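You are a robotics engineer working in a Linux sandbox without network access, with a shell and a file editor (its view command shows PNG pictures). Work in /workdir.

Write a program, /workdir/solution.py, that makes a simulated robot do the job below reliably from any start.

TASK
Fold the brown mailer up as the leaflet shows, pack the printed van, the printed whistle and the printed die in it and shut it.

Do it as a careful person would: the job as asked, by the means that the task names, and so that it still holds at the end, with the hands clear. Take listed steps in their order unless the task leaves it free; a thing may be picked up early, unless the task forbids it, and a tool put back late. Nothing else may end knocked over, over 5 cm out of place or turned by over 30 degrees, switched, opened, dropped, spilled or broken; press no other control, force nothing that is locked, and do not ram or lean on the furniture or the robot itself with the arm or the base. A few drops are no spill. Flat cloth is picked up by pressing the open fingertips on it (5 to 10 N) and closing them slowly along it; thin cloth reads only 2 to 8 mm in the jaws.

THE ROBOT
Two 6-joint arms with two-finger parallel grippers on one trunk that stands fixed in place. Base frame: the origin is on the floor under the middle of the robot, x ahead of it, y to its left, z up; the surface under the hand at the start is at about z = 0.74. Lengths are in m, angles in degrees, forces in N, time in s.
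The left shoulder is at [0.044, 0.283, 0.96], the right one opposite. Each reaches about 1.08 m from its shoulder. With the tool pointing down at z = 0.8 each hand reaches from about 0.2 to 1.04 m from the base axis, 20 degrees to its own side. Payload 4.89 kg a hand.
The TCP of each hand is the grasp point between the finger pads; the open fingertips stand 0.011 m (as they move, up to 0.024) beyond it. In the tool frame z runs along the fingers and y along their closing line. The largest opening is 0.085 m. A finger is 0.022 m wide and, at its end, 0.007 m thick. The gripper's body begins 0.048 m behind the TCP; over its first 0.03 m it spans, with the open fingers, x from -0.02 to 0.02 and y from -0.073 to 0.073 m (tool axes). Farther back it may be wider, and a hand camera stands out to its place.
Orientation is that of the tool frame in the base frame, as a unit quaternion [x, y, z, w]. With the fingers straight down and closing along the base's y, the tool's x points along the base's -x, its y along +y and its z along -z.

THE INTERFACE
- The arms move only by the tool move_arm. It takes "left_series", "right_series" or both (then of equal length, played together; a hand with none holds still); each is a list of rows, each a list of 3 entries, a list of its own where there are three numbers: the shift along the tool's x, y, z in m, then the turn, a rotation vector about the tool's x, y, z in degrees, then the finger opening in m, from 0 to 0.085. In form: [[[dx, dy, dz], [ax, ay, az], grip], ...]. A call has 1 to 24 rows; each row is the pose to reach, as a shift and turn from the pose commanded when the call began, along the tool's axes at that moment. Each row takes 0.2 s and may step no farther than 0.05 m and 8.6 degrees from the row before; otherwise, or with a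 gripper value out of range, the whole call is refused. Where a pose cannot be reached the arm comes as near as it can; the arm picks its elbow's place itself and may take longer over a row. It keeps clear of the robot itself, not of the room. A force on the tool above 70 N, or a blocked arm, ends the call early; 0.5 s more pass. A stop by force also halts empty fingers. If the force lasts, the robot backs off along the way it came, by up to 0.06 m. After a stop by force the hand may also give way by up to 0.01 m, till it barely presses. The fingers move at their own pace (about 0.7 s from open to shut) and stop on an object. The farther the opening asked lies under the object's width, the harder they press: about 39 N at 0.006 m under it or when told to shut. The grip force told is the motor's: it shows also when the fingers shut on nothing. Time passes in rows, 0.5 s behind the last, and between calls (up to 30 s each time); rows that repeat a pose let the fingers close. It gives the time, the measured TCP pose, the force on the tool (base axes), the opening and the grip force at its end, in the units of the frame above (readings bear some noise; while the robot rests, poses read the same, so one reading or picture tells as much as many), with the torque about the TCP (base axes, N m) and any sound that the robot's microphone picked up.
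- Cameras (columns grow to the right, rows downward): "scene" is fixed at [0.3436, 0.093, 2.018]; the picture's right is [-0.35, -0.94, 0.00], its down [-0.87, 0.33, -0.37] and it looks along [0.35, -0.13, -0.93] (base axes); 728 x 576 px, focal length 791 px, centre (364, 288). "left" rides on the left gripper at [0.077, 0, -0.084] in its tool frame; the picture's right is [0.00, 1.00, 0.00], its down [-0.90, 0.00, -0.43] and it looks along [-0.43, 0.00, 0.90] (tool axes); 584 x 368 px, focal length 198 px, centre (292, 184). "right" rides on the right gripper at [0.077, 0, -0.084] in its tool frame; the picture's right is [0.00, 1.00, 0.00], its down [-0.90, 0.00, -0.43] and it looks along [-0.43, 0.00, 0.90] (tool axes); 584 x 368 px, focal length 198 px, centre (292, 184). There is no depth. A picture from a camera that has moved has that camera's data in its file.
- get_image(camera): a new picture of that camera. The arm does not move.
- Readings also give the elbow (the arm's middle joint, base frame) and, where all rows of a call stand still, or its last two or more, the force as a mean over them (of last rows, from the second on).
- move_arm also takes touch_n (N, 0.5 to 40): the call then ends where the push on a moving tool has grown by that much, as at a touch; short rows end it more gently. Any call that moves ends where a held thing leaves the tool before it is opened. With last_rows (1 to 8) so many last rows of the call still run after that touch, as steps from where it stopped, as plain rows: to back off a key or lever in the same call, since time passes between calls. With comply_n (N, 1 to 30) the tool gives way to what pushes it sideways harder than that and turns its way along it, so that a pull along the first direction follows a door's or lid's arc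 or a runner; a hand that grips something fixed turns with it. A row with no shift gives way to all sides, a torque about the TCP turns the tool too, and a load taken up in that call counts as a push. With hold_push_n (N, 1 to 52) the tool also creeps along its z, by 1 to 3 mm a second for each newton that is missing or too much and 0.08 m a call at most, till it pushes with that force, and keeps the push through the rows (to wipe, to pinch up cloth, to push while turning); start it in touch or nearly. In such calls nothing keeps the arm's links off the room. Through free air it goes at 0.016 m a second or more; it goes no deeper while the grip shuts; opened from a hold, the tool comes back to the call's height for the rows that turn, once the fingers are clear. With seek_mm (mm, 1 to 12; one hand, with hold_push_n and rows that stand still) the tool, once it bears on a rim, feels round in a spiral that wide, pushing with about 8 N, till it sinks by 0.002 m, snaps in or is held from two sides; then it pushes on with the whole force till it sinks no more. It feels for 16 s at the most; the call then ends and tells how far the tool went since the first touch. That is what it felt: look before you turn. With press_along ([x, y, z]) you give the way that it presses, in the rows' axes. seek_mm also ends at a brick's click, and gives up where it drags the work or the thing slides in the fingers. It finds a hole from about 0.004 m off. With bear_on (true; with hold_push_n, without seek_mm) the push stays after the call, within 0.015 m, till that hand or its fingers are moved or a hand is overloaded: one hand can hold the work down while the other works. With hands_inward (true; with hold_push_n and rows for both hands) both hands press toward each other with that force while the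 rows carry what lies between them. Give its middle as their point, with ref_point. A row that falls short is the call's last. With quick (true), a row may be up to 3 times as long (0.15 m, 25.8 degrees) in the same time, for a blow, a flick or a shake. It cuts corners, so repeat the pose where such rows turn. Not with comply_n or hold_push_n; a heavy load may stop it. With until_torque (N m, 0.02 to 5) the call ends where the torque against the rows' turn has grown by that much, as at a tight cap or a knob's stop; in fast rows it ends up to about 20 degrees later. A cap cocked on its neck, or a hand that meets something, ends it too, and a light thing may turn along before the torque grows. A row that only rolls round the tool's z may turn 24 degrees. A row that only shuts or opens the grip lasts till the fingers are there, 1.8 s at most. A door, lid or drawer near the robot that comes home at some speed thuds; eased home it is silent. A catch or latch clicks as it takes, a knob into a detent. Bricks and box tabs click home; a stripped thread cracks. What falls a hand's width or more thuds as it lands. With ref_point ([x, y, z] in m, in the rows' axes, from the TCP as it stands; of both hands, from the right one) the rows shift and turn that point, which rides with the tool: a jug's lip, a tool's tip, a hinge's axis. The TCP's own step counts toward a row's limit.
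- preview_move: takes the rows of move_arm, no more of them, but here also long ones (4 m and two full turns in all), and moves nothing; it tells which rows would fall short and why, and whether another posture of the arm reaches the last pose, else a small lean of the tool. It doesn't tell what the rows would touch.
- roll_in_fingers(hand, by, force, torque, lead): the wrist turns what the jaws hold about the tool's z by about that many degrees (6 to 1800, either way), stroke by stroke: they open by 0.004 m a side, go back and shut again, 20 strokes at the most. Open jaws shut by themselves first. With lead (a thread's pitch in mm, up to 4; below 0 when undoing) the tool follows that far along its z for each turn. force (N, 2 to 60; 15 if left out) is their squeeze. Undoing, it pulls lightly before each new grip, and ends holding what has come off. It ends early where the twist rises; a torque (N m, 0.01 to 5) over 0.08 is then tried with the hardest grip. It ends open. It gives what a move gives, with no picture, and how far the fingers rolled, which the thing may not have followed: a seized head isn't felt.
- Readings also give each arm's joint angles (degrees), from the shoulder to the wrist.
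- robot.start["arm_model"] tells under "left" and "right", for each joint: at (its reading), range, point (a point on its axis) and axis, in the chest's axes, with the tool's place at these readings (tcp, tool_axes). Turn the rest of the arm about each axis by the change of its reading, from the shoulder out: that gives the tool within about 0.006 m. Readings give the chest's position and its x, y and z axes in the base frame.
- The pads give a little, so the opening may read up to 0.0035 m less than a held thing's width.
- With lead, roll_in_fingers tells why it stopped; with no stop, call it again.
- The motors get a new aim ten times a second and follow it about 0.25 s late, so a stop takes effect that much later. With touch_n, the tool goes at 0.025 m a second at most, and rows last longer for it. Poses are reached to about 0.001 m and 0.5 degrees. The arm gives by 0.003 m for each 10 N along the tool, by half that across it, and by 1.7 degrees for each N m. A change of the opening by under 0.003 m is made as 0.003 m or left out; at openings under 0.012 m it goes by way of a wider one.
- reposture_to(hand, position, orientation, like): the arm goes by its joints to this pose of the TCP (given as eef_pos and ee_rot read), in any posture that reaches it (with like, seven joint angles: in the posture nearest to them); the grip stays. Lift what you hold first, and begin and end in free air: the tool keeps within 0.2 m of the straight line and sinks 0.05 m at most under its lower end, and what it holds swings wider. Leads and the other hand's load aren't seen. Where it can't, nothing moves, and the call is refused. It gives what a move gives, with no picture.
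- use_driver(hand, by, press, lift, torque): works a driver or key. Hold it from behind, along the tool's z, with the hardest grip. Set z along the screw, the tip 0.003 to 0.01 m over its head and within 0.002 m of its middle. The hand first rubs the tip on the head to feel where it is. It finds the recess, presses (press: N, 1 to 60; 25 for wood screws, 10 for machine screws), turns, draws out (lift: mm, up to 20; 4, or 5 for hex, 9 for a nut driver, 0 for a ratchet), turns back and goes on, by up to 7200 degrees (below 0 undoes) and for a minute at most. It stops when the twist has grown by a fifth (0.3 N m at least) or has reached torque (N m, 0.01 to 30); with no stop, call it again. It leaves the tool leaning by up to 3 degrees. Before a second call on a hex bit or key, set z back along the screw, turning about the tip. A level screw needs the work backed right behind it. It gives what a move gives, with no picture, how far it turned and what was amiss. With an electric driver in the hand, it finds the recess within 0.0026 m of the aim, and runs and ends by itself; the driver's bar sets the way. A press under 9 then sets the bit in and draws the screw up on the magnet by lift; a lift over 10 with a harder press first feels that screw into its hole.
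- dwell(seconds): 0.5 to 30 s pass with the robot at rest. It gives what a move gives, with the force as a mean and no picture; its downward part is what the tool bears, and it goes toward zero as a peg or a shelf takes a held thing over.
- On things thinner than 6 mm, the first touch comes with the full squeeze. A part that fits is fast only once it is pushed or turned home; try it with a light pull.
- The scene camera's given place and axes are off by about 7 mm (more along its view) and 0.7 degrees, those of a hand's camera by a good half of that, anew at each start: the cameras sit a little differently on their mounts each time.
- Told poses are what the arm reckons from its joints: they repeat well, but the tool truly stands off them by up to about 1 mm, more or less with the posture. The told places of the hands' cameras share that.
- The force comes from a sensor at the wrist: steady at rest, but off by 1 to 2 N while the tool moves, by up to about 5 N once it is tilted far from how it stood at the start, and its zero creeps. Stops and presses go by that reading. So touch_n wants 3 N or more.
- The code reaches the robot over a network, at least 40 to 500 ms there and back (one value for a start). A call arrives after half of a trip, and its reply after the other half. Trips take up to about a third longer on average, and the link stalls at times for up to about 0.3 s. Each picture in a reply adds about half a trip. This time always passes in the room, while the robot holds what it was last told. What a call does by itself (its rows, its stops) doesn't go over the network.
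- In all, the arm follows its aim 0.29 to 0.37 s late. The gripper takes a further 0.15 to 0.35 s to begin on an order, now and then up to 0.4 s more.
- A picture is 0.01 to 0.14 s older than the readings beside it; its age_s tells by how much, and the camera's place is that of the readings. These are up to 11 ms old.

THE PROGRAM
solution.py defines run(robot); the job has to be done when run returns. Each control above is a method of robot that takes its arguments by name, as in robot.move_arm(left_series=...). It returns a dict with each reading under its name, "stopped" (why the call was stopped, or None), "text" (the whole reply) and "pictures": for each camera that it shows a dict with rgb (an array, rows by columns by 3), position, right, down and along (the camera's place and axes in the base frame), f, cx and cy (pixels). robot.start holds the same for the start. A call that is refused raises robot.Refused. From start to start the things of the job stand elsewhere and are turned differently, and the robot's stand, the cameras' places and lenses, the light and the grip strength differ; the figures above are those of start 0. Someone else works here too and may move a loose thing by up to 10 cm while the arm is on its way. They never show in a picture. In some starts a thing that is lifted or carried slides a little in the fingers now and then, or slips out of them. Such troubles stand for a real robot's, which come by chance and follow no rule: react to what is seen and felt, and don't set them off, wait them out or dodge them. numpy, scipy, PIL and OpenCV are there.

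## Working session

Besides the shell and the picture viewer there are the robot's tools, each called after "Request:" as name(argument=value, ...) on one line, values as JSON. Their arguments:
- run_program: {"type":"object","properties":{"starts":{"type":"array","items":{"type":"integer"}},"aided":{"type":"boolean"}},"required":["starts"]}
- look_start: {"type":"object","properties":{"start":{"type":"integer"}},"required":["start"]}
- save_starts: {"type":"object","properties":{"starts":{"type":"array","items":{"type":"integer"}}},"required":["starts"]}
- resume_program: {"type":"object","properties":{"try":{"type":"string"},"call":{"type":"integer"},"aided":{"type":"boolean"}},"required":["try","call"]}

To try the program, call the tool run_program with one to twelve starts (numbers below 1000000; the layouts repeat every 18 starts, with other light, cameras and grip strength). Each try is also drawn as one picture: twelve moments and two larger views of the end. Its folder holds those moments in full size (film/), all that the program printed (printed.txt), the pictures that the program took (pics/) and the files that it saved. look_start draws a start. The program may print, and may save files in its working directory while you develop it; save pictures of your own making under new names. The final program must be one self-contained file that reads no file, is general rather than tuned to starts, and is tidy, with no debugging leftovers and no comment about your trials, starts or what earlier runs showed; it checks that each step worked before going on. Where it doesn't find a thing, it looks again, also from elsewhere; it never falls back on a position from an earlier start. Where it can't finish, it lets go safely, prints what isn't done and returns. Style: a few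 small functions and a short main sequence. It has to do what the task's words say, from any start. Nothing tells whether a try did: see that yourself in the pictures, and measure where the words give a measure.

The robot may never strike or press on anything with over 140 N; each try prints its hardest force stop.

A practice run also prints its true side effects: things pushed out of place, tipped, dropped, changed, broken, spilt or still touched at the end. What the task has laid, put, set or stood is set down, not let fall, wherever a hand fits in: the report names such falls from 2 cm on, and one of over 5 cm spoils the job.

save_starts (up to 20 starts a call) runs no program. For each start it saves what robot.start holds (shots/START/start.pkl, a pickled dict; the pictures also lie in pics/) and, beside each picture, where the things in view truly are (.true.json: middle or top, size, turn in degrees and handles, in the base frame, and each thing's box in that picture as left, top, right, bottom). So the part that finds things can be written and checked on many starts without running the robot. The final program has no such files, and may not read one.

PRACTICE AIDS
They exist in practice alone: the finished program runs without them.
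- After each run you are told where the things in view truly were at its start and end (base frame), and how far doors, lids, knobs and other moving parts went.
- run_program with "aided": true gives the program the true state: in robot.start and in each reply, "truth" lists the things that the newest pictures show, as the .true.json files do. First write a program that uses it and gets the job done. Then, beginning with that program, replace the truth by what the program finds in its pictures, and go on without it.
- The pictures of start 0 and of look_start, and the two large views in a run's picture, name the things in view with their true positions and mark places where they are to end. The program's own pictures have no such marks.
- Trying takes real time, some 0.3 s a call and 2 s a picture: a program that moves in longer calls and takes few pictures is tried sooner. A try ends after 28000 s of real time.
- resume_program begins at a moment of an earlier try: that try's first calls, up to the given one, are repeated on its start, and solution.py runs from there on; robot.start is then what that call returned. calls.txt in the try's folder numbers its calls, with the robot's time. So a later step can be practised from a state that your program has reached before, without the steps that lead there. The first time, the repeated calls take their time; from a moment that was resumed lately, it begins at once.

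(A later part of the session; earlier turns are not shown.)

Request:
run_program(starts=[1016,1018,1019,1020])

```text
start 1016: the program ran to its end; ended at 904 s after 453 calls; force stops 0; side effects: none; picture: runs/061_start1016/film.png
truly, at the start (base frame, m): brown mailer middle [0.74, -0.067, 0.741], turned -58.0 degrees; printed van middle [0.975, -0.279, 0.75], turned 126.0 degrees; brown mailer inside top [0.744, -0.065, 0.743], turned -58.0 degrees; printed whistle middle [0.836, -0.291, 0.748], turned -172.0 degrees; printed die middle [0.933, 0.157, 0.75], turned -134.0 degrees; brown mailer left inner wall middle [0.646, 0.082, 0.741], turned to -0.0 degrees (shut 90.0, open 0.0); brown mailer left wall top middle [0.663, 0.056, 0.741], turned to -0.0 degrees (shut 90.0, open 0.0); brown mailer right front ear middle [0.729, -0.196, 0.741], turned to -0.0 degrees (shut 90.0, open 0.0); brown mailer left outer wall middle [0.68, 0.028, 0.741], turned to -0.0 degrees (shut 90.0, open 0.0); brown mailer left front ear middle [0.619, -0.023, 0.741], turned to -0.0 degrees (shut 90.0, open 0.0); brown mailer left back ear middle [0.752, 0.062, 0.741], turned to 0.0 degrees (shut 90.0, open 0.0); brown mailer right inner wall middle [0.835, -0.215, 0.741], turned to -0.0 degrees (shut 90.0, open 0.0); brown mailer right wall top middle [0.818, -0.189, 0.741], turned to -0.0 degrees (shut 90.0, open 0.0); brown mailer front wall middle [0.673, -0.11, 0.741], turned to 0.0 degrees (shut 90.0, open 0.0); nozzle middle [0.775, 0.335, 0.761], turned -90.0 degrees; brown mailer right outer wall middle [0.801, -0.162, 0.741], turned to -0.0 degrees (shut 90.0, open 0.0)
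truly, at the end (base frame, m): brown mailer left wall top middle [0.661, 0.06, 0.799], turned to 93.6 degrees (shut 90.0, open 0.0); brown mailer right wall top middle [0.666, -0.101, 0.799], turned to 91.6 degrees (shut 90.0, open 0.0); brown mailer left outer wall middle [0.661, 0.063, 0.771], turned to 89.5 degrees (shut 90.0, open 0.0); brown mailer right outer wall middle [0.666, -0.104, 0.771], turned to 89.5 degrees (shut 90.0, open 0.0); brown mailer left lid wing middle [0.662, 0.05, 0.779], turned to 94.0 degrees (shut 90.0, open 0.0); brown mailer right lid wing middle [0.666, -0.092, 0.779], turned to 91.5 degrees (shut 90.0, open 0.0); brown mailer left inner wall middle [0.661, 0.056, 0.771], turned to 85.6 degrees (shut 90.0, open 0.0); brown mailer right inner wall middle [0.666, -0.097, 0.771], turned to 87.6 degrees (shut 90.0, open 0.0); brown mailer lid middle [0.664, -0.021, 0.8], turned to 88.7 degrees (shut 90.0, open 0.0); brown mailer tuck flap middle [0.615, -0.022, 0.775], turned to 90.9 degrees (shut 90.0, open 0.0); brown mailer front wall middle [0.612, -0.022, 0.77], turned to 89.5 degrees (shut 90.0, open 0.0); brown mailer back wall middle [0.715, -0.019, 0.771], turned to 90.9 degrees (shut 90.0, open 0.0); nozzle middle [0.775, 0.335, 0.761], turned -90.0 degrees; nozzle holder middle [0.771, 0.335, 0.749], turned -90.0 degrees; silicone sock middle [0.715, 0.47, 0.757], turned 0.0 degrees
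truly, parts that move: brown mailer left inner wall turns from 90 (shut) to 0 (open) degrees: -0 at the start, -0.2 to 108.4 on the way, 85.6 at the end; brown mailer left wall top turns from 90 (shut) to 0 (open) degrees: -0 at the start, -0.1 to 96.1 on the way, 93.6 at the end; brown mailer right front ear turns from 90 (shut) to 0 (open) degrees: -0 at the start, -71.7 to 166.5 on the way, 89.4 at the end; brown mailer left outer wall turns from 90 (shut) to 0 (open) degrees: -0 at the start, -0 to 90.4 on the way, 89.5 at the end; brown mailer left front ear turns from 90 (shut) to 0 (open) degrees: -0 at the start, -71.7 to 167.9 on the way, 89.4 at the end; brown mailer left back ear turns from 90 (shut) to 0 (open) degrees: 0 at the start, -40.1 to 162.7 on the way, 89.4 at the end; brown mailer right inner wall turns from 90 (shut) to 0 (open) degrees: -0 at the start, -0 to 107.1 on the way, 87.6 at the end; brown mailer right wall top turns from 90 (shut) to 0 (open) degrees: -0 at the start, -0 to 95.4 on the way, 91.6 at the end

start 1018: the program ran to its end; ended at 840 s after 423 calls; force stops 0; side effects: none; picture: runs/061_start1018/film.png
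truly, at the start (base frame, m): brown mailer middle [0.74, -0.099, 0.741], turned -94.0 degrees; printed van middle [0.954, -0.307, 0.75], turned 129.0 degrees; brown mailer inside top [0.744, -0.1, 0.743], turned -94.0 degrees; printed whistle middle [1.043, -0.427, 0.748], turned 26.0 degrees; printed die middle [1.005, 0.201, 0.75], turned 173.0 degrees; brown mailer left front ear middle [0.669, 0.009, 0.741], turned to -0.0 degrees (shut 90.0, open 0.0); brown mailer right inner wall middle [0.726, -0.275, 0.741], turned to -0.0 degrees (shut 90.0, open 0.0); brown mailer right wall top middle [0.729, -0.244, 0.741], turned to -0.0 degrees (shut 90.0, open 0.0); brown mailer left inner wall middle [0.753, 0.077, 0.741], turned to -0.0 degrees (shut 90.0, open 0.0); brown mailer right front ear middle [0.653, -0.195, 0.741], turned to -0.0 degrees (shut 90.0, open 0.0); brown mailer left wall top middle [0.751, 0.045, 0.741], turned to -0.0 degrees (shut 90.0, open 0.0); brown mailer left outer wall middle [0.748, 0.013, 0.741], turned to -0.0 degrees (shut 90.0, open 0.0); brown mailer front wall middle [0.66, -0.093, 0.741], turned to 0.0 degrees (shut 90.0, open 0.0); brown mailer right outer wall middle [0.731, -0.211, 0.741], turned to -0.0 degrees (shut 90.0, open 0.0); brown mailer right back ear middle [0.811, -0.207, 0.741], turned to 0.0 degrees (shut 90.0, open 0.0); brown mailer left back ear middle [0.826, -0.003, 0.741], turned to 0.0 degrees (shut 90.0, open 0.0)
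truly, at the end (base frame, m): brown mailer right wall top middle [0.708, -0.104, 0.799], turned to 93.3 degrees (shut 90.0, open 0.0); brown mailer left wall top middle [0.703, 0.057, 0.799], turned to 93.8 degrees (shut 90.0, open 0.0); brown mailer right outer wall middle [0.708, -0.107, 0.771], turned to 89.5 degrees (shut 90.0, open 0.0); brown mailer left outer wall middle [0.703, 0.06, 0.771], turned to 89.5 degrees (shut 90.0, open 0.0); brown mailer right lid wing middle [0.708, -0.095, 0.777], turned to 91.7 degrees (shut 90.0, open 0.0); brown mailer left lid wing middle [0.704, 0.048, 0.777], turned to 91.0 degrees (shut 90.0, open 0.0); brown mailer right inner wall middle [0.708, -0.1, 0.771], turned to 86.0 degrees (shut 90.0, open 0.0); brown mailer left inner wall middle [0.703, 0.053, 0.771], turned to 85.4 degrees (shut 90.0, open 0.0); brown mailer lid middle [0.706, -0.023, 0.798], turned to 90.4 degrees (shut 90.0, open 0.0); brown mailer tuck flap middle [0.657, -0.025, 0.772], turned to 89.2 degrees (shut 90.0, open 0.0); brown mailer front wall middle [0.654, -0.025, 0.77], turned to 89.5 degrees (shut 90.0, open 0.0); brown mailer back wall middle [0.756, -0.022, 0.771], turned to 90.9 degrees (shut 90.0, open 0.0); nozzle middle [0.825, 0.335, 0.761], turned -90.0 degrees; nozzle holder middle [0.821, 0.335, 0.749], turned -90.0 degrees; silicone sock middle [0.765, 0.47, 0.757], turned 0.0 degrees
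truly, parts that move: brown mailer left front ear turns from 90 (shut) to 0 (open) degrees: -0 at the start, -72.7 to 166.8 on the way, 89.4 at the end; brown mailer right inner wall turns from 90 (shut) to 0 (open) degrees: -0 at the start, -0 to 107.8 on the way, 86 at the end; brown mailer right wall top turns from 90 (shut) to 0 (open) degrees: -0 at the start, -0 to 95.4 on the way, 93.3 at the end; brown mailer left inner wall turns from 90 (shut) to 0 (open) degrees: -0 at the start, -0.1 to 105.7 on the way, 85.4 at the end; brown mailer right front ear turns from 90 (shut) to 0 (open) degrees: -0 at the start, -72.7 to 168.3 on the way, 89.4 at the end; brown mailer left wall top turns from 90 (shut) to 0 (open) degrees: -0 at the start, -0 to 95.7 on the way, 93.8 at the end; brown mailer left outer wall turns from 90 (shut) to 0 (open) degrees: -0 at the start, -0 to 90.4 on the way, 89.5 at the end; brown mailer front wall turns from 90 (shut) to 0 (open) degrees: 0 at the start, 0 to 159.7 on the way, 89.5 at the end

start 1019: the program ran to its end; ended at 880 s after 410 calls; force stops 0; side effects: none; picture: runs/061_start1019/film.png
truly, at the start (base frame, m): brown mailer middle [0.763, 0.027, 0.741], turned -89.0 degrees; printed van middle [0.847, -0.341, 0.75], turned -175.0 degrees; brown mailer inside top [0.767, 0.027, 0.743], turned -89.0 degrees; printed whistle middle [0.988, -0.289, 0.748], turned -148.0 degrees; printed die middle [0.934, 0.219, 0.75], turned 23.0 degrees; brown mailer left front ear middle [0.682, 0.128, 0.741], turned to -0.0 degrees (shut 90.0, open 0.0); brown mailer front wall middle [0.683, 0.025, 0.741], turned to 0.0 degrees (shut 90.0, open 0.0); brown mailer left wall top middle [0.76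, 0.172, 0.741], turned to -0.0 degrees (shut 90.0, open 0.0); brown mailer left outer wall middle [0.761, 0.14, 0.741], turned to -0.0 degrees (shut 90.0, open 0.0); brown mailer left inner wall middle [0.759, 0.204, 0.741], turned to -0.0 degrees (shut 90.0, open 0.0); brown mailer right inner wall middle [0.768, -0.149, 0.741], turned to -0.0 degrees (shut 90.0, open 0.0); brown mailer right wall top middle [0.767, -0.118, 0.741], turned to -0.0 degrees (shut 90.0, open 0.0); brown mailer right front ear middle [0.687, -0.077, 0.741], turned to -0.0 degrees (shut 90.0, open 0.0); nozzle middle [0.775, 0.335, 0.761], turned -90.0 degrees; brown mailer right outer wall middle [0.766, -0.085, 0.741], turned to -0.0 degrees (shut 90.0, open 0.0); nozzle holder middle [0.771, 0.335, 0.749], turned -90.0 degrees
truly, at the end (base frame, m): brown mailer right wall top middle [0.663, -0.1, 0.799], turned to 93.2 degrees (shut 90.0, open 0.0); brown mailer left wall top middle [0.661, 0.061, 0.799], turned to 92.1 degrees (shut 90.0, open 0.0); brown mailer right outer wall middle [0.663, -0.103, 0.771], turned to 89.5 degrees (shut 90.0, open 0.0); brown mailer left outer wall middle [0.661, 0.064, 0.771], turned to 89.5 degrees (shut 90.0, open 0.0); brown mailer right lid wing middle [0.664, -0.091, 0.777], turned to 91.6 degrees (shut 90.0, open 0.0); brown mailer left lid wing middle [0.662, 0.052, 0.777], turned to 92.0 degrees (shut 90.0, open 0.0); brown mailer right inner wall middle [0.663, -0.096, 0.771], turned to 86.1 degrees (shut 90.0, open 0.0); brown mailer left inner wall middle [0.661, 0.057, 0.771], turned to 87.2 degrees (shut 90.0, open 0.0); brown mailer lid middle [0.662, -0.02, 0.798], turned to 91.0 degrees (shut 90.0, open 0.0); brown mailer front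 wall middle [0.61, -0.02, 0.77], turned to 89.5 degrees (shut 90.0, open 0.0); brown mailer tuck flap middle [0.613, -0.02, 0.771], turned to 88.5 degrees (shut 90.0, open 0.0); brown mailer back wall middle [0.713, -0.019, 0.771], turned to 90.9 degrees (shut 90.0, open 0.0); nozzle middle [0.775, 0.335, 0.761], turned -90.0 degrees; nozzle holder middle [0.771, 0.335, 0.749], turned -90.0 degrees; silicone sock middle [0.715, 0.47, 0.757], turned 0.0 degrees
truly, parts that move: brown mailer left front ear turns from 90 (shut) to 0 (open) degrees: -0 at the start, -71.8 to 166.1 on the way, 89.4 at the end; brown mailer front wall turns from 90 (shut) to 0 (open) degrees: 0 at the start, 0 to 159.4 on the way, 89.5 at the end; brown mailer left wall top turns from 90 (shut) to 0 (open) degrees: -0 at the start, -0 to 94.5 on the way, 92.1 at the end; brown mailer left outer wall turns from 90 (shut) to 0 (open) degrees: -0 at the start, -0.1 to 90.4 on the way, 89.5 at the end; brown mailer left inner wall turns from 90 (shut) to 0 (open) degrees: -0 at the start, -0 to 108.6 on the way, 87.2 at the end; brown mailer right inner wall turns from 90 (shut) to 0 (open) degrees: -0 at the start, -0 to 110.9 on the way, 86.1 at the end; brown mailer right wall top turns from 90 (shut) to 0 (open) degrees: -0 at the start, -0 to 95.7 on the way, 93.2 at the end; brown mailer right front ear turns from 90 (shut) to 0 (open) degrees: -0 at the start, -71.8 to 167.5 on the way, 89.4 at the end

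start 1020: the program ran to its end; ended at 1028 s after 447 calls; force stops 0; side effects: none; picture: runs/061_start1020/film.png
truly, at the start (base frame, m): brown mailer middle [0.725, 0.027, 0.741], turned -119.0 degrees; printed van middle [0.684, -0.213, 0.75], turned 58.0 degrees; brown mailer inside top [0.729, 0.025, 0.743], turned -119.0 degrees; printed whistle middle [0.953, -0.384, 0.748], turned -34.0 degrees; printed die middle [0.871, 0.281, 0.75], turned 133.0 degrees; brown mailer right inner wall middle [0.639, -0.127, 0.741], turned to -0.0 degrees (shut 90.0, open 0.0); brown mailer right wall top middle [0.655, -0.099, 0.741], turned to -0.0 degrees (shut 90.0, open 0.0); brown mailer front wall middle [0.655, 0.066, 0.741], turned to 0.0 degrees (shut 90.0, open 0.0); brown mailer left front ear middle [0.706, 0.155, 0.741], turned to -0.0 degrees (shut 90.0, open 0.0); brown mailer right front ear middle [0.606, -0.024, 0.741], turned to -0.0 degrees (shut 90.0, open 0.0); brown mailer right outer wall middle [0.671, -0.071, 0.741], turned to -0.0 degrees (shut 90.0, open 0.0); brown mailer right back ear middle [0.745, -0.101, 0.741], turned to 0.0 degrees (shut 90.0, open 0.0); brown mailer right lid wing middle [0.82, -0.132, 0.741], turned to 0.0 degrees (shut 90.0, open 0.0); brown mailer left outer wall middle [0.78, 0.126, 0.741], turned to -0.0 degrees (shut 90.0, open 0.0); brown mailer left wall top middle [0.796, 0.154, 0.741], turned to -0.0 degrees (shut 90.0, open 0.0); brown mailer left inner wall middle [0.811, 0.181, 0.741], turned to -0.0 degrees (shut 90.0, open 0.0)
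truly, at the end (base frame, m): brown mailer left wall top middle [0.658, 0.056, 0.799], turned to 93.7 degrees (shut 90.0, open 0.0); brown mailer right wall top middle [0.66, -0.104, 0.799], turned to 93.2 degrees (shut 90.0, open 0.0); brown mailer left outer wall middle [0.658, 0.06, 0.771], turned to 89.5 degrees (shut 90.0, open 0.0); brown mailer left lid wing middle [0.659, 0.047, 0.777], turned to 92.4 degrees (shut 90.0, open 0.0); brown mailer right outer wall middle [0.661, -0.107, 0.771], turned to 89.5 degrees (shut 90.0, open 0.0); brown mailer left inner wall middle [0.658, 0.053, 0.771], turned to 85.6 degrees (shut 90.0, open 0.0); brown mailer right lid wing middle [0.661, -0.095, 0.777], turned to 92.4 degrees (shut 90.0, open 0.0); brown mailer right inner wall middle [0.66, -0.1, 0.771], turned to 86.1 degrees (shut 90.0, open 0.0); brown mailer lid middle [0.66, -0.024, 0.798], turned to 90.3 degrees (shut 90.0, open 0.0); brown mailer tuck flap middle [0.61, -0.025, 0.772], turned to 89.3 degrees (shut 90.0, open 0.0); brown mailer front wall middle [0.607, -0.025, 0.77], turned to 89.4 degrees (shut 90.0, open 0.0); brown mailer back wall middle [0.71, -0.023, 0.771], turned to 91.0 degrees (shut 90.0, open 0.0); nozzle middle [0.775, 0.335, 0.761], turned -90.0 degrees; nozzle holder middle [0.771, 0.335, 0.749], turned -90.0 degrees; silicone sock middle [0.715, 0.47, 0.757], turned 0.0 degrees
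truly, parts that move: brown mailer right inner wall turns from 90 (shut) to 0 (open) degrees: -0 at the start, -0 to 108.4 on the way, 86.1 at the end; brown mailer right wall top turns from 90 (shut) to 0 (open) degrees: -0 at the start, -0 to 95.4 on the way, 93.2 at the end; brown mailer front wall turns from 90 (shut) to 0 (open) degrees: 0 at the start, 0 to 159.5 on the way, 89.4 at the end; brown mailer left front ear turns from 90 (shut) to 0 (open) degrees: -0 at the start, -71.7 to 166.6 on the way, 89.4 at the end; brown mailer right front ear turns from 90 (shut) to 0 (open) degrees: -0 at the start, -71.7 to 165.6 on the way, 89.4 at the end; brown mailer right outer wall turns from 90 (shut) to 0 (open) degrees: -0 at the start, -0.1 to 90.5 on the way, 89.5 at the end; brown mailer right back ear turns from 90 (shut) to 0 (open) degrees: 0 at the start, -78.9 to 169.5 on the way, 89.4 at the end; brown mailer right lid wing turns from 90 (shut) to 0 (open) degrees: 0 at the start, 0 to 172 on the way, 92.4 at the end
```

```bash
cd /workdir; python dev/sum.py 61 | cut -c1-260
```

```text
061_start1016 DONE slides 3 parks 2 grips 5 rolls 4 clicks 2 again [] min fit 0.85
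     [453] t=903.9 SEEN [ 20.4 664.4] 1.8 m=1.00 b=91 l=83 t=93 rbe=84 lbe=80 f=89 rfe=82 lfe=80 ro=90 ri=88 rt=98 lo=91 li=90 lt=82 rw=88 lw=89 
061_start1018 DONE slides 2 parks 0 grips 4 rolls 4 clicks 2 again [] min fit 0.85
         330 ['heard: thud']
     [423] t=839.8 SEEN [ 23.2 706.6] 1.6 m=1.00 b=91 l=88 t=85 rbe=84 lbe=78 f=88 rfe=84 lfe=78 ro=97 ri=89 rt=97 lo=90 li=90 lt=87 rw=86 lw=92 
061_start1019 DONE slides 2 parks 0 grips 3 rolls 4 clicks 2 again [] min fit 0.85
     [410] t=879.0 SEEN [ 19.4 663.1] 0.7 m=1.00 b=92 l=92 t=85 rbe=84 lbe=76 f=88 rfe=82 lfe=78 ro=90 ri=93 rt=94 lo=90 li=89 lt=81 rw=92 lw=92 
061_start1020 DONE slides 3 parks 1 grips 4 rolls 4 clicks 2 again ['folding the left front ear'] min fit 0.86
     [447] t=1026.3 SEEN [ 24.8 660.8] 0.6 m=1.00 b=91 l=88 t=85 rbe=85 lbe=81 f=87 rfe=85 lfe=80 ro=98 ri=108 rt=80 lo=89 li=96 lt=92 rw=82 lw=92 
```

```bash
cd /workdir; ls; wc -l src/*.py; cat mk.sh; ls -d tries/* 2>/dev/null | tail -8
```

```text
__pycache__
dev
last.sh
mk.sh
pics
runs
shots
solution.py
src
start0
tab.py
v
  225 src/1_arms.py
  227 src/2_vision.py
  210 src/3_handling.py
  290 src/4_folding.py
   88 src/5_main.py
   32 src/9_dev.py
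 1072 total
#!/bin/sh
# ./mk.sh [extra file] : development build;  ./mk.sh final : the stripped program
if [ "$1" = final ]; then cat src/[1-5]*.py | grep -v '#dev' > solution.py
else cat src/[1-5]*.py src/9_dev.py ${1:+dev/$1.py} | grep -v "${SKIP:-#dev2}" > solution.py; fi
```

```bash
cd /workdir; cat src/1_arms.py
```

```text
"""Folds the brown mailer up, packs the van, the whistle and the die in it and shuts it.

Lengths are in mm and angles in degrees, in the table frame: x to the robot's right, y ahead, z up from the table.
A way (waypoint) is [tip x, y, z, lean toward x, lean toward y, spin about the fingers, finger gap]. A side is 1 for
right and -1 for left. Card springs back, so each flap is folded far enough past square to come to rest upright.
"""
import re
from contextlib import suppress
from functools import partial

import cv2
import numpy as np
from numpy.lib.stride_tricks import sliding_window_view
from scipy.ndimage import map_coordinates
from scipy.optimize import least_squares
from scipy.spatial.transform import Rotation

X, Y, Z = np.eye(3)
HANDS = {1: "right", -1: "left"}
TO_BASE = np.column_stack([-Y, X, Z])
TABLE = np.array([0, 0, 0.74])


class Failed(Exception):
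    """A step did not work."""


# ---------------------------------------------------------------- geometry

def sin(angle):
    return np.sin(np.radians(angle))


def cos(angle):
    return np.cos(np.radians(angle))


def wrap(angle, period=360):
    return (angle + period / 2) % period - period / 2


def rot(vector):
    return Rotation.from_rotvec(np.array(vector, float), degrees=True).as_matrix()


def rotvec(R):
    return Rotation.from_matrix(R).as_rotvec(degrees=True)


def tool_axes(lean, spin):
    """With no lean and no spin the fingers point down and close along x, and the camera is on the robot's side."""
    return rot([-lean[1], lean[0], 0]) @ rot(spin * Z) @ np.column_stack([-Y, -X, -Z])


def finger_length(gap):
    """How far the fingertips stand beyond the TCP."""
    return 57.15 * np.sqrt(1 - (gap / 114.3 - 0.106) ** 2) - 32.6


def tool_pose(way):
    R = tool_axes(way[3:5], way[5])
    return way[:3] - finger_length(way[6]) * R[:, 2], R


def shifted(way, shift):
    return way + np.r_[shift, 0, 0, 0, 0]


def within_reach(side, way):
    """The way, leaning back toward the robot as far as the arm's reach demands."""
    wrist_x = side * (way[0] + 275 * sin(way[3]))
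    room = 965 - (430 - wrist_x) ** 2 / 1700 - 0.19 * way[2] - way[1]
    return np.r_[way[:4], min(way[4], np.degrees(np.arcsin(np.clip(room / 275, -0.6, 1)))), way[5:]]


def above_table(side, way):
    """The way, raised so that its height is that of the fingertips' lowest corner."""
    way = within_reach(side, way)
    R = tool_axes(way[3:5], way[5])
    return shifted(way, (11 * abs(R[2, 0]) + (way[6] / 2 + 4) * abs(R[2, 1])) * Z)


class Place:
    """A frame that lies on the table. With side -1 it is mirrored, so that one move serves either hand."""

    def __init__(self, x=0, y=0, turn=0, side=1):
        self.origin, self.turn, self.side = np.array([x, y, 0.0]), turn, side
        self.R = rot(turn * Z) @ np.diag([side, 1, 1])

    def point(self, local):
        return self.origin + np.asarray(local, float) @ self.R.T

    def local(self, point):
        return (point - self.origin) @ self.R

    def seen_from(self, side):
        return Place(*self.origin[:2], self.turn, side)

    def way(self, tip, lean=(0, 0), spin=0, gap=0):
        return np.r_[self.point(tip), self.R[:2, :2] @ lean, self.side * spin + self.turn, gap]


# ---------------------------------------------------------------- the robot

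class Arms:
    """Moves the hands through ways, and keeps what is known of the cameras' errors."""

    def __init__(self, robot):
        self.robot, self.reply, self.clicks = robot, robot.start, 0
        self.n, self.T = 0, {}; note(self, robot.start)  #dev
        self.aim = {side: self.measured(side, min(self.gap(side), 85)) for side in HANDS}
        self.errors = {camera: np.zeros(6) for camera in ("scene", "left", "right")}

    def listen(self, reply):
        self.clicks += len(re.findall("heard:.*click", reply["text"]))
        return reply

    def read(self, side, name):
        return np.array(self.reply[f"{HANDS[side]}_{name}"])

    def force(self, side):
        return self.read(side, "wrist_force") @ TO_BASE

    def gap(self, side):
        return 1000 * self.read(side, "grip_width")

    def measured(self, side, gap):
        R = TO_BASE.T @ Rotation.from_quat(self.read(side, "ee_rot")).as_matrix()
        tip = 1000 * (self.read(side, "eef_pos") - TABLE) @ TO_BASE + finger_length(gap) * R[:, 2]
        slant = np.hypot(*R[:2, 2]) + 1e-9
        lean = -R[:2, 2] / slant * np.degrees(np.arctan2(slant, -R[2, 2]))
        joints = self.read(side, "joint angles")
        about = side * (joints[0] - joints[-1])
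        return np.r_[tip, lean, about + wrap(-rotvec(tool_axes(lean, 0).T @ R)[2] - about), gap]

    def path(self, side, ways, step):
        """The ways, with more between them so that no row is too long."""
        path, last = [], self.aim[side]
        for way in (within_reach(side, way) for way in ways):
            change = way - last
            angle = np.linalg.norm(change[3:5]) + abs(change[5])
            count = int(max((np.linalg.norm(change[:3]) + 0.45 * angle) / step, angle / 7, abs(change[6]) / 20)) + 1
            path += [last + change * (k + 1) / count for k in range(count)]
            last = way
        return path

    def rows(self, side, path):
        p0, R0 = tool_pose(self.aim[side])
        return [[((p - p0) @ R0 / 1000).tolist(), rotvec(R0.T @ R).tolist(), float(np.clip(way[6], 0, 85)) / 1000]
                for way, (p, R) in zip(path, map(tool_pose, path))]

    def move(self, ways, step=35, rest=0, carrying=False, **options):
        """Moves hands together, each through its ways. True if a touch, or losing the load, ended the move."""
        paths = {side: self.path(side, ways[side], step) for side in ways}
        count = max(map(len, paths.values())) + rest
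        paths = {side: (path + path[-1:] * count)[:count] for side, path in paths.items()}
        for first in range(0, count, 24):
            parts = {side: path[first:first + 24] for side, path in paths.items()}
            series = {f"{HANDS[side]}_series": self.rows(side, part) for side, part in parts.items()}
            try:
                self.reply = self.listen(self.robot.move_arm(**series, **options))
            except self.robot.Refused as refusal:
                raise Failed(f"a move was refused: {refusal}") from refusal
            self.n += 1; text(self)  #dev
            stopped, short = self.reply["stopped"], "short by" in self.reply["text"]
            for side, part in parts.items():
                self.aim[side] = self.measured(side, part[-1][6]) if stopped or short else part[-1]
            if stopped:
                self.keep_pressing(HANDS.keys() - parts.keys())
            if stopped and "left the tool" in stopped and not carrying:
                done = first + int(re.search(r"row (\d+)", stopped).group(1))
                log("   resumed after", stopped[:60])  #dev
                return self.move({side: path[max(0, done - 2):] for side, path in paths.items()}, step, **options)
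            if stopped and ("left the tool" in stopped or "touch_n" in options):
                return True
            if stopped or short:
                raise Failed(stopped or "a pose is out of reach")
        return False

    def keep_pressing(self, sides):
        """A stop slackens the idle hand as well; this takes it back to its aim."""
        for side in sides:
            aim, self.aim[side] = self.aim[side], self.measured(side, self.aim[side][6])
            if np.linalg.norm(aim[:3] - self.aim[side][:3]) > 2:
                self.go(side, aim, step=4, rest=1)

    def go(self, side, *ways, **options):
        return self.move({side: ways}, **options)

    def shift(self, side, shift, **options):
        return self.go(side, shifted(self.aim[side], shift), **options)

    def touch(self, side, depth, **options):
        if not self.shift(side, -depth * Z, touch_n=4, **options):
            raise Failed(f"the {HANDS[side]} hand found nothing under it")

    def press(self, side, direction, force, zero, reach=20):
        """Goes on along a direction, in small steps, till the hand presses with that force. False if it never does."""
        start = self.aim[side]
        for _ in range(20):
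            missing = force + (self.force(side) - zero) @ direction
            log("   missing", round(missing, 1), np.round(self.force(side) - zero, 1), np.round(self.measured(side, 0)[:3], 1))  #dev2
            if abs(missing) < 1.5 or (self.aim[side] - start)[:3] @ direction > reach:
                break
            self.shift(side, 0.33 * missing * direction, rest=2)
        return missing < 3

    def hold(self, side, force):
        """Bears down on what lies under the fingertips, till the hand is moved again."""
        zero = self.force(side)
        self.touch(side, 25)
        if not self.press(side, -Z, force, zero):
            raise Failed(f"the {HANDS[side]} hand got no hold")

    def withdraw(self):
        """Lets go and draws both hands straight back from whatever they were doing."""
        for side in HANDS:
            with suppress(Failed):
                way = self.measured(side, min(self.gap(side) + 10, 85))
                self.go(side, way, way, shifted(way, -max(90, 170 - way[2]) * tool_pose(way)[1][:, 2]), step=15)

    def views(self, *cameras):
        return [View(camera, self.listen(self.robot.get_image(camera=camera))["pictures"][camera], self.errors[camera])
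                for camera in cameras]
```

```bash
cd /workdir; cat src/2_vision.py
```

```text
# ---------------------------------------------------------------- the mailer's shape

def symmetric(half):
    return np.array(half + [(-x, y) for x, y in half[::-1]])


def pair(name, parent, x, outline):
    return {(name, side): ((parent, side) if parent in ("outer", "top") else parent, side * x * X, -side * Y,
                           np.array(outline) * (side, 1)) for side in HANDS}


# Each panel of the flat blank, from the middle of its floor with the lid toward +y:
# the panel that it hangs on, a point on that crease, the crease's axis, and its outline.
PANELS = {
    "floor": (None, 0 * X, X, symmetric([(83.3, -51.5), (83.3, 51.5)])),
    "front": ("floor", -51.5 * Y, -X, symmetric([(80, -108.5), (80, -51.5)])),
    "back": ("floor", 51.5 * Y, X, symmetric([(80, 51.5), (80, 109.5)])),
    "lid": ("back", 109.5 * Y, X, symmetric([(72, 109.5), (72, 209)])),
    "tuck": ("lid", 209 * Y, X, symmetric([(67, 209), (67, 245), (61.5, 255.5), (50, 260.5)])),
    **pair("front ear", "front", 80, [(80, -54.5), (127, -55.5), (127, -91), (101, -105), (80, -107)]),
    **pair("back ear", "back", 80, [(80, 54.5), (127, 55.5), (127, 92), (101, 106), (80, 108)]),
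    **pair("outer", "floor", 83.3, [(83.3, -53), (141.3, -53), (141.3, 53), (83.3, 53)]),
    **pair("top", "outer", 141.3, [(141.3, -51), (148.1, -51), (148.1, 51), (141.3, 51)]),
    **pair("inner", "top", 148.1, [(148.1, -49), (204.5, -46), (204.5, 46), (148.1, 49)]),
    **pair("wing", "lid", 72, [(72, 111.5), (85, 116), (100, 128), (120, 153), (120, 186), (72, 202)]),
}


def panel_corners(folds):
    """The corners of both faces of each panel, for the given angles of the creases."""
    frames, corners = {None: (np.eye(3), 1.5 * Z)}, []
    for name, (parent, point, axis, outline) in PANELS.items():
        (R0, t0), R = frames[parent], rot(axis * folds.get(name, 0))
        R, t = frames[name] = R0 @ R, t0 + R0 @ (point - R @ point)
        corners.append(np.array([(x, y, z) for z in (-1.5, 1.5) for x, y in outline]) @ R.T + t)
    return corners


# ---------------------------------------------------------------- seeing

CELL = 4
MAP = np.stack(np.broadcast_arrays(np.arange(-560, 640, CELL), np.arange(280, 1360, CELL)[:, None], 0), -1)
CAMERA_SPREAD = np.array([5, 5, 9, 0.6, 0.6, 0.6])
# For each item: its strongest colour channel, by how much that leads, and its length, width and height.
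ITEMS = {"van": (2, 0.15, (53, 23, 20)), "whistle": (0, 0.7, (59, 22, 17)), "die": (1, 0.12, (20, 20, 20))}


class View:
    """One picture. Its error is how the camera truly sits on its mount: a shift and a turn in the camera's axes."""

    def __init__(self, camera, picture, error):
        self.camera, self.error, self.f = camera, error, picture["f"]
        self.eye = 1000 * (np.array(picture["position"]) - TABLE) @ TO_BASE
        self.axes = TO_BASE.T @ np.column_stack([picture[axis] for axis in ("right", "down", "along")])
        self.centre = np.array([picture["cx"], picture["cy"]]) - 0.5
        self.logs = np.log(cv2.GaussianBlur(np.float32(picture["rgb"]), (0, 0), 0.7) + 8)
        self.brown = self.logs @ np.float32([2, -1, -1])

    def pixels(self, points):
        seen = ((points - self.eye) @ self.axes - self.error[:3]) @ rot(self.error[3:])
        return self.centre + self.f * seen[..., :2] / np.maximum(seen[..., 2:], 20)

    def points(self, pixels, height):
        eye = self.eye + self.axes @ self.error[:3]
        rays = np.c_[(pixels - self.centre) / self.f, np.ones(len(pixels))] @ (self.axes @ rot(self.error[3:])).T
        return eye + rays * (height - eye[2]) / np.minimum(rays[:, 2:], -0.01)


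def sample(image, pixels):
    return map_coordinates(image, [pixels[..., 1], pixels[..., 0]], order=1, cval=np.nan)


def cells(points):
    return np.int32(np.round((points - MAP[0, 0])[..., :2] / CELL))


def covered(panels):
    """The cells of the table's map that lie under the given panels."""
    mask = np.zeros(MAP.shape[:2], np.uint8)
    for corners in panels:
        cv2.fillConvexPoly(mask, cv2.convexHull(cells(corners)), 1)
    return mask


def table_edge(view):
    """How far ahead the table begins: where the dark floor gives way to it."""
    ahead = np.arange(450.0, 760)
    light = sample(view.logs[..., 1], view.pixels(np.stack(np.broadcast_arrays(MAP[0, 60:220, 0], ahead[:, None], 0), -1)))
    rise = np.clip(np.nan_to_num(light[6:] - light[:-6]), -1, 1).mean(1)
    if rise.max() < 0.1:
        raise Failed("the table's edge is not to be seen")
    return ahead[3 + np.convolve(rise, np.ones(5), "same").argmax()]


def search_mailer(view, folds, turns):
    """The rough place of the mailer: where its shape is brownest against a rim round it."""
    brown = sample(view.brown, view.pixels(MAP))
    brown = np.float32(np.clip(np.nan_to_num(brown - np.nanmedian(brown[80:200, 80:250])), -0.1, 0.6))
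    found, panels = [], panel_corners(folds)
    for turn in turns:
        trial = Place(*MAP[100, 140, :2], turn)
        shape = covered(view.points(view.pixels(trial.point(corners)), 0) for corners in panels)[20:181, 60:221]
        rim = cv2.dilate(shape, np.ones((11, 11))) - shape
        kernel = np.float32(shape / shape.sum() - rim / rim.sum())
        _, score, _, (column, row) = cv2.minMaxLoc(cv2.filter2D(brown, -1, kernel, borderType=cv2.BORDER_CONSTANT))
        found.append((score, *MAP[row, column, :2], turn))
    return Place(*max(found)[1:])


def silhouette(view, panels):
    """Spots along the outline that the panels show in a view: weights on the corners, pixels and outward normals."""
    cover, spots, first = np.zeros(view.brown.shape, np.float32), [], 0
    corners = np.vstack(panels)
    pixels = view.pixels(corners)
    for panel in panels:
        hull = first + cv2.convexHull(np.float32(pixels[first:first + len(panel)]), returnPoints=False)[:, 0]
        cv2.fillConvexPoly(cover, np.int32(pixels[hull] * 8), 1, shift=3)
        for a, b in zip(hull, np.roll(hull, -1)):
            edge, count = pixels[b] - pixels[a], int(np.linalg.norm(corners[b] - corners[a]) / 6)
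            for share in (np.arange(count) + 0.5) / max(count, 1):
                weights = np.zeros(len(corners))
                weights[[a, b]] = 1 - share, share
                spots.append((weights, np.array([edge[1], -edge[0]]) / (np.linalg.norm(edge) + 1e-9)))
        first += len(panel)
    weights, normals = map(np.array, zip(*spots))
    pixels = view.pixels(weights @ corners)
    free = (sample(cover, pixels + 3 * normals) == 0) & (sample(cover, pixels + 5 * normals) == 0)
    return weights[free], pixels[free], normals[free]


def card_edges(view, pixels, normals, search):
    """How far out along each normal the brown of the card ends; nan where no such edge shows."""
    steps = np.arange(-search - 2, search + 2.1, 0.5)
    profiles = sample(view.brown, pixels[:, None] + steps[:, None] * normals[:, None])
    drop = np.nan_to_num(sliding_window_view(profiles, 9, axis=1) @ np.array([1, 2, 2, 1, 0, -1, -2, -2, -1]) / 6)
    best = np.clip(drop.argmax(1), 1, drop.shape[1] - 2)
    before, peak, after = (drop[np.arange(len(drop)), best + k] for k in (-1, 0, 1))
    offset = steps[best + 4] + 0.25 * (after - before) / np.maximum(2 * peak - before - after, 1e-6)
    return np.where((peak > 0.12) & (peak >= np.maximum(before, after)), offset, np.nan)


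def fit_mailer(views, box, folds, loose=(), calibrate=False):
    """Fits the mailer's place, its loose creases and, if asked, the cameras' errors to the outlines in the views.

    Returns the place, the creases' angles and, for each spot of the outline, whether it was found where the fit has it.
    """
    errors = {view.camera: view.error for view in views} if calibrate else {}
    known = np.r_[box.origin[:2], box.turn, [folds[name] for name in loose]]
    prior = np.r_[known, np.zeros(6 * len(errors))]
    spread = np.concatenate([[100] * 3, [15] * len(loose)] + [CAMERA_SPREAD * (1 if c == "scene" else 0.6) for c in errors])

    def panels(x):
        for error, value in zip(errors.values(), x[len(known):].reshape(-1, 6)):
            error[:] = value
        return [Place(*x[:3]).point(corners) for corners in panel_corners({**folds, **dict(zip(loose, x[3:]))})]

    def misses(x):
        corners = np.vstack(panels(x))
        return np.concatenate([((view.pixels(weights @ corners) - pixels) * normals).sum(1) - found
                               for view, (weights, pixels, normals), found in zip(views, spots, edges)])

    def costs(x):
        miss = np.nan_to_num(misses(x)) / (search / 4)
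        return np.r_[search / 6 * np.sign(miss) * np.sqrt(np.log1p(miss ** 2)), (x - prior) / spread]

    x = np.concatenate([known, *errors.values()])
    for search in (14, 9, 6, 4, 3):
        spots = [silhouette(view, panels(x)) for view in views]
        edges = [card_edges(view, pixels, normals, search) for view, (_, pixels, normals) in zip(views, spots)]
        x = least_squares(costs, x, x_scale=np.minimum(spread, 3), max_nfev=8).x
    hits = np.abs(np.nan_to_num(misses(x), nan=9)) < 2
    fit_mailer.last = spots, misses(x)  #dev
    return Place(x[0], x[1], wrap(x[2])), {**folds, **dict(zip(loose, x[3:]))}, hits


def recognise(views, box, states):
    """The mailer's place and creases that fit best, starting from each of the states; the first is the likeliest."""
    def fit(guess, folds, likely):
        place, creases, hits = fit_mailer(views, guess, folds, list(folds))
        return hits.sum() - (~hits).sum() + 20 * likely, hits.mean(), place, creases

    fits = [fit(guess, folds, folds is states[0]) for folds in states
            for guess in (box, search_mailer(views[0], folds, box.turn + np.arange(-45, 46, 5)))]
    *_, place, creases = max(fits, key=lambda entry: entry[0])
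    telling = {name: angle for name, angle in states[0].items() if angle != states[-1].get(name)}
    fits.append(fit(place, {**creases, **telling}, True))
    log("   fits", [round(float(f[1]), 2) for f in fits], [int(f[0]) for f in fits])  #dev
    _, match, place, creases = max(fits, key=lambda entry: entry[0])
    return (place, creases) if match > 0.58 else None


def item_blobs(view, name):
    channel, lead, _ = ITEMS[name]
    mask = np.uint8(view.logs[..., channel] - np.delete(view.logs, channel, 2).max(2) > lead)
    mask = cv2.morphologyEx(mask, cv2.MORPH_CLOSE, np.ones((3, 3)))
    return [blob for blob in cv2.findContours(mask, cv2.RETR_EXTERNAL, cv2.CHAIN_APPROX_NONE)[0] if cv2.contourArea(blob) > 25]


def lies_inside(views, box, name):
    """Whether a view shows the item between the mailer's walls."""
    spots = [box.local(view.points(blob[:, 0], 15)).mean(0) for view in views for blob in item_blobs(view, name)]
    log("   inside?", name, [s[:2].round().tolist() for s in spots if abs(s[0]) < 120 and abs(s[1]) < 90])  #dev
    return any(abs(x) < 70 and abs(y) < 48 for x, y, _ in spots)


def find_item(view, name):
    """The item's place, with y along its length, and the point to grip it by; None if the view does not show it."""
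    (length, width, height), found = ITEMS[name][2], []
    for blob in item_blobs(view, name):
        foot, top = (cv2.convexHull(np.float32(view.points(blob[:, 0], z)[:, :2])) for z in (3, height - 3))
        area, footprint = cv2.intersectConvexConvex(foot, top)
        if area > 100:
            (x, y), sides, turn = cv2.minAreaRect(footprint)
            miss = abs(max(sides) - length) / 2 + abs(min(sides) - width)
            if miss < 16 and -450 < x < 560 and 580 < y < 1150:
                turn = wrap(turn + 90 * (sides[0] > sides[1]), 180 if length > width else 90)
                found.append((miss, Place(x, y, turn), blob))
    if not found:
        return None
    _, place, blob = min(found, key=lambda entry: entry[0])
    find_item.last = _  #dev
    filled = cv2.drawContours(np.zeros(view.brown.shape, np.uint8), [blob], 0, 1, -1)
    bulk = cv2.moments(cv2.distanceTransform(filled, cv2.DIST_L2, 5) ** 3)
    thickest = view.points(np.array([[bulk["m10"], bulk["m01"]]]) / bulk["m00"], height / 2)[0]
    return place, place.point(place.local(thickest) * Y)
```

```bash
cd /workdir; cat src/3_handling.py
```

```text
# ---------------------------------------------------------------- looking

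STATION_X = 20


def step_back(arms, box):
    """Takes both hands to where their cameras see the mailer and they don't hide it from the scene camera."""
    arms.move({side: [box.seen_from(side).way((190, -90, 170), (10, -10))] for side in HANDS}, rest=1)
    return arms.views("scene", "left", "right")


def find_blank(arms, station):
    """The flat blank's place; the cameras are set right by its outline, seen from two sides."""
    for _ in range(3):
        views = step_back(arms, station)
        box = fit_mailer(views[:1], search_mailer(views[0], {}, range(-180, 180, 5)), {}, calibrate=True)[0]
        box, _, hits = fit_mailer(views, box, {}, calibrate=True)
        report(arms, "blank", box, {}, hits.mean(), views)  #dev
        if hits.mean() > 0.55:
            return box, views
        station = Place(STATION_X, station.origin[1] - 60)
    raise Failed("the flat mailer was not found")


def calibrate(arms, box, views):
    arms.move({side: [box.seen_from(side).way((150, 100, 100), (0, 0), 150)] for side in HANDS}, rest=1)
    box, _, hits = fit_mailer(views + arms.views("left", "right"), box, {}, calibrate=True)
    report(arms, "calibrated", box, {}, hits.mean()); log("   errors", {k: v.round(2).tolist() for k, v in arms.errors.items()})  #dev
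    if hits.mean() < 0.5:
        raise Failed("the cameras disagree about the mailer's place")
    return box


def inspect(arms, box, states):
    """The mailer's place and creases, and the views that show them."""
    for shift in ((0, 0), (0, -40), (0, 40)):
        views = step_back(arms, Place(*(box.origin[:2] + shift), box.turn))
        found = recognise(views, box, states)
        if found:
            report(arms, "", *found, 1)  #dev
            return (*found, views)
    raise Failed("the mailer is not to be seen in any shape that it should have")


def look_for(arms, name, station, views):
    """The item's place and grip point, from the views at hand, or else from new ones at several places."""
    for shift in (None, (0, 0), (0, 200), (150, 200), (-150, 200)):
        for view in step_back(arms, Place(*(station.origin[:2] + shift))) if shift else views:
            found = find_item(view, name)
            if found:
                return found
    raise Failed(f"the {name} was not found")


# ---------------------------------------------------------------- the items

def grip_way(side, item, point, gap, height=0):
    """The fingers either side of the item, as near to the table as their lean allows."""
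    return above_table(side, np.r_[point[:2], height + 2.5, -np.clip(point[0] / 4 - 90, 0, 20), -12, item.turn, gap])


def pick(arms, side, name, item, point):
    """Grips the item, looking again on the way down. Returns its middle as seen from the hand, or None."""
    arms.go(side, shifted(arms.aim[side], 70 * Z), grip_way(side, item, point, 52, 230))
    for height in (110, 45, 45, 45):
        arms.go(side, grip_way(side, item, point, 52, height), rest=1)
        found = find_item(arms.views(HANDS[side])[0], name)
        log("   over", name, height, found and (found[0].origin.round(1), round(found[0].turn), round(find_item.last, 1)), truth(arms, name))  #dev
        if not found:
            return None
        moved, turn = np.linalg.norm(found[1] - point), item.turn
        item, point = found
        item = Place(*item.origin[:2], turn + wrap(item.turn - turn, 90 if name == "die" else 180))
        if height < 100 and moved < 8:
            break
    arms.go(side, grip_way(side, item, point, 52, 24))
    low = grip_way(side, item, point, 52)
    arms.go(side, low, touch_n=6)
    if arms.aim[side][2] > low[2] + 5:
        return None
    arms.go(side, grip_way(side, item, point, 33, arms.aim[side][2] - low[2]))
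    arms.go(side, np.r_[arms.aim[side][:6], 9], rest=4)
    show(arms, side, "gripped")  #dev
    return item.local(item.origin + item.origin - point) if arms.gap(side) > 13 else None


def carry(arms, side, ways):
    """Carries what the hand holds through the ways and sets it down where they end, or where the hand is stopped."""
    grip, width = arms.aim[side][6], arms.gap(side)
    with suppress(Failed):
        arms.go(side, shifted(arms.aim[side], 42 * Z), *[np.r_[way[:6], grip] for way in ways], carrying=True, rest=1)
    show(arms, side, "carried")  #dev
    if arms.gap(side) > 13:
        arms.shift(side, -(arms.aim[side][2] + 2) * Z, touch_n=3, carrying=True)
        show(arms, side, "down")  #dev
        arms.go(side, np.r_[shifted(arms.aim[side], 0.5 * Z)[:6], width + 9], rest=3)


def put(arms, name, found, route):
    """Takes the item along route(side, offset), where the offset is from the grip to the item's middle."""
    side = 1 if found[1][0] > 0 else -1
    log("   seen", name, found[0].origin.round(), round(found[0].turn))  #dev
    offset = pick(arms, side, name, *found)
    if offset is not None:
        carry(arms, side, route(side, offset))
    clear = shifted(arms.aim[side], (100 - arms.aim[side][2]) * np.array([*sin(arms.aim[side][3:5]), 1]))
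    arms.go(side, clear, shifted(clear, 130 * Z))


def distance_to(mask):
    return CELL * cv2.distanceTransform(np.uint8(mask == 0), cv2.DIST_L2, 5)


def bare_table(view):
    """The cells of the map round which the view shows nothing but table."""
    light = sample(view.logs[..., 1], view.pixels(MAP))
    light = np.nan_to_num(light - np.nanmedian(light[90:180, 60:240]), nan=-9)
    return distance_to((cv2.morphologyEx(light, cv2.MORPH_GRADIENT, np.ones((3, 3))) > 0.3) | (np.abs(light) > 0.7)) > 60


def free_spot(views, room, near, station):
    """The nearest bare spot, on the same side of the table, that is out of the blank's way."""
    x, y = MAP[..., 0], MAP[..., 1] - station.origin[1]
    handy = (-350 < x) & (x < 400) & (x * np.sign(near[0]) > 100) & (y > 20) & (y < 310)
    spots = MAP[handy & (room > 80) & np.any([bare_table(view) for view in views], axis=0)]
    if not len(spots):
        raise Failed("there is no free spot on the table")
    return spots[np.linalg.norm(spots - near, axis=1).argmin()]


def clear_way(arms, course, views):
    """Puts one item aside that lies in the blank's way. False if none does."""
    room = distance_to(covered(place.point(corners) for place in course[::3] for corners in panel_corners({})))
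    for name in ITEMS:
        found = look_for(arms, name, course[-1], views)
        if room[tuple(cells(found[0].origin)[::-1])] < 40 + ITEMS[name][2][0] / 3:
            spot = free_spot(views, room, found[1], course[-1])
            log("park", name, found[0].origin.round(), spot)  #dev
            put(arms, name, found, lambda side, _: [np.r_[spot[:2], height, arms.aim[side][3:]] for height in (50, 20)])
            return True
    return False


PACKED = {"van": ((22, 16), -14), "whistle": ((-22, 14), -14), "die": ((8, -27), 0)}


def route_into(arms, box, name, side, offset):
    """Low over the table to the mailer's side, over its wall and down inside."""
    spot, lean = PACKED[name]
    grip = np.r_[spot, 0] - offset
    behind = np.clip(box.local(arms.aim[side][:3])[1], -15, 220)
    outside = [(side * 215, behind, 50), (side * 170, -15, 50), (side * 150, -15, 95), (grip[0], -10, 95)]
    inside = [(grip[0], grip[1] + (z - 24) * sin(lean), z) for z in (70, 24)]
    return [box.way(tip, (0, -12)) for tip in outside] + [box.way(tip, (0, lean)) for tip in inside]


# ---------------------------------------------------------------- bringing the blank to the table's edge

# Where the right hand may press on the blank, on an ear or an outer wall; the left hand presses opposite.
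PRESS_SPOTS = np.array([(side * x, y, 0) for side in HANDS for x, y in ((120, 0), (102, 78), (102, -78))])


def course_to(box, station):
    """The places that the blank passes: to the middle of the table, round, and on to the station."""
    via = station.point(min(85, 1.4 * abs(box.turn)) * Y)[:2]
    stops = np.array([(*box.origin[:2], box.turn), (*via, box.turn), (*via, np.clip(box.turn, -60, 60)), (*station.origin[:2], 0)])
    poses = [np.linspace(a, b, int(np.abs((b - a) / (3, 3, 1.3)).max()) + 2)[1:] for a, b in zip(stops, stops[1:])]
    return [box] + [Place(*pose) for pose in np.vstack(poses)]


def slide(arms, course):
    """Wipes the blank along the course with both hands, as far as they stay side by side and over the table."""
    def stretch(spot):
        spans = [place.R @ spot for place in course]
        return np.argmin([x > 0.5 * abs(y) and place.origin[1] - abs(y) > course[-1].origin[1] - 40
                          for place, (x, y, _) in zip(course, spans)] + [False])

    def ways(places, *heights):
        return {side: [above_table(side, place.way(side * spot + height * Z, spin=-(course[0].turn + course[-1].turn) / 2))
                       for place in places for height in heights] for side in HANDS}

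    spot = max(PRESS_SPOTS, key=stretch)
    course = course[:stretch(spot)]
    arms.move(ways(course[:1], 110), rest=1)
    box, _, hits = fit_mailer(arms.views("left", "right"), course[0], {})
    report(arms, "hover", box, {}, hits.mean())  #dev
    if hits.mean() > 0.4 and np.linalg.norm(box.point(spot) - course[0].point(spot)) < 12:
        arms.move(ways(course[:1], 25))
        if not arms.move(ways(course[:1], 6), touch_n=8):
            arms.move(ways(course[:1], 3, 0.5, -2, -2))
            show(arms, 1, "pressing"); show(arms, -1, "pressing")  #dev
            arms.move(ways(course, -2), rest=2)
            show(arms, 1, "slid"); show(arms, -1, "slid")  #dev
    arms.move({side: [shifted(arms.aim[side], height * Z) for height in (9, 100)] for side in HANDS})


def bring_to_edge(arms):
    """Lays the blank with its front wall over the table's edge, with the items out of its way."""
    box, views = find_blank(arms, Place(STATION_X, 645))
    station = Place(STATION_X, table_edge(views[0]) + 60)
    log("edge", station.origin[1] - 60)  #dev
    for _ in range(16):
        course = course_to(box, station)
        if not clear_way(arms, course, views):
            if np.abs((box.origin - station.origin) / (12, 5, 1)).max() < 1 and abs(box.turn) < 2:
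                return calibrate(arms, box, views)
            slide(arms, course)
        box, views = find_blank(arms, station)
    raise Failed("the mailer could not be brought to the table's edge")
```

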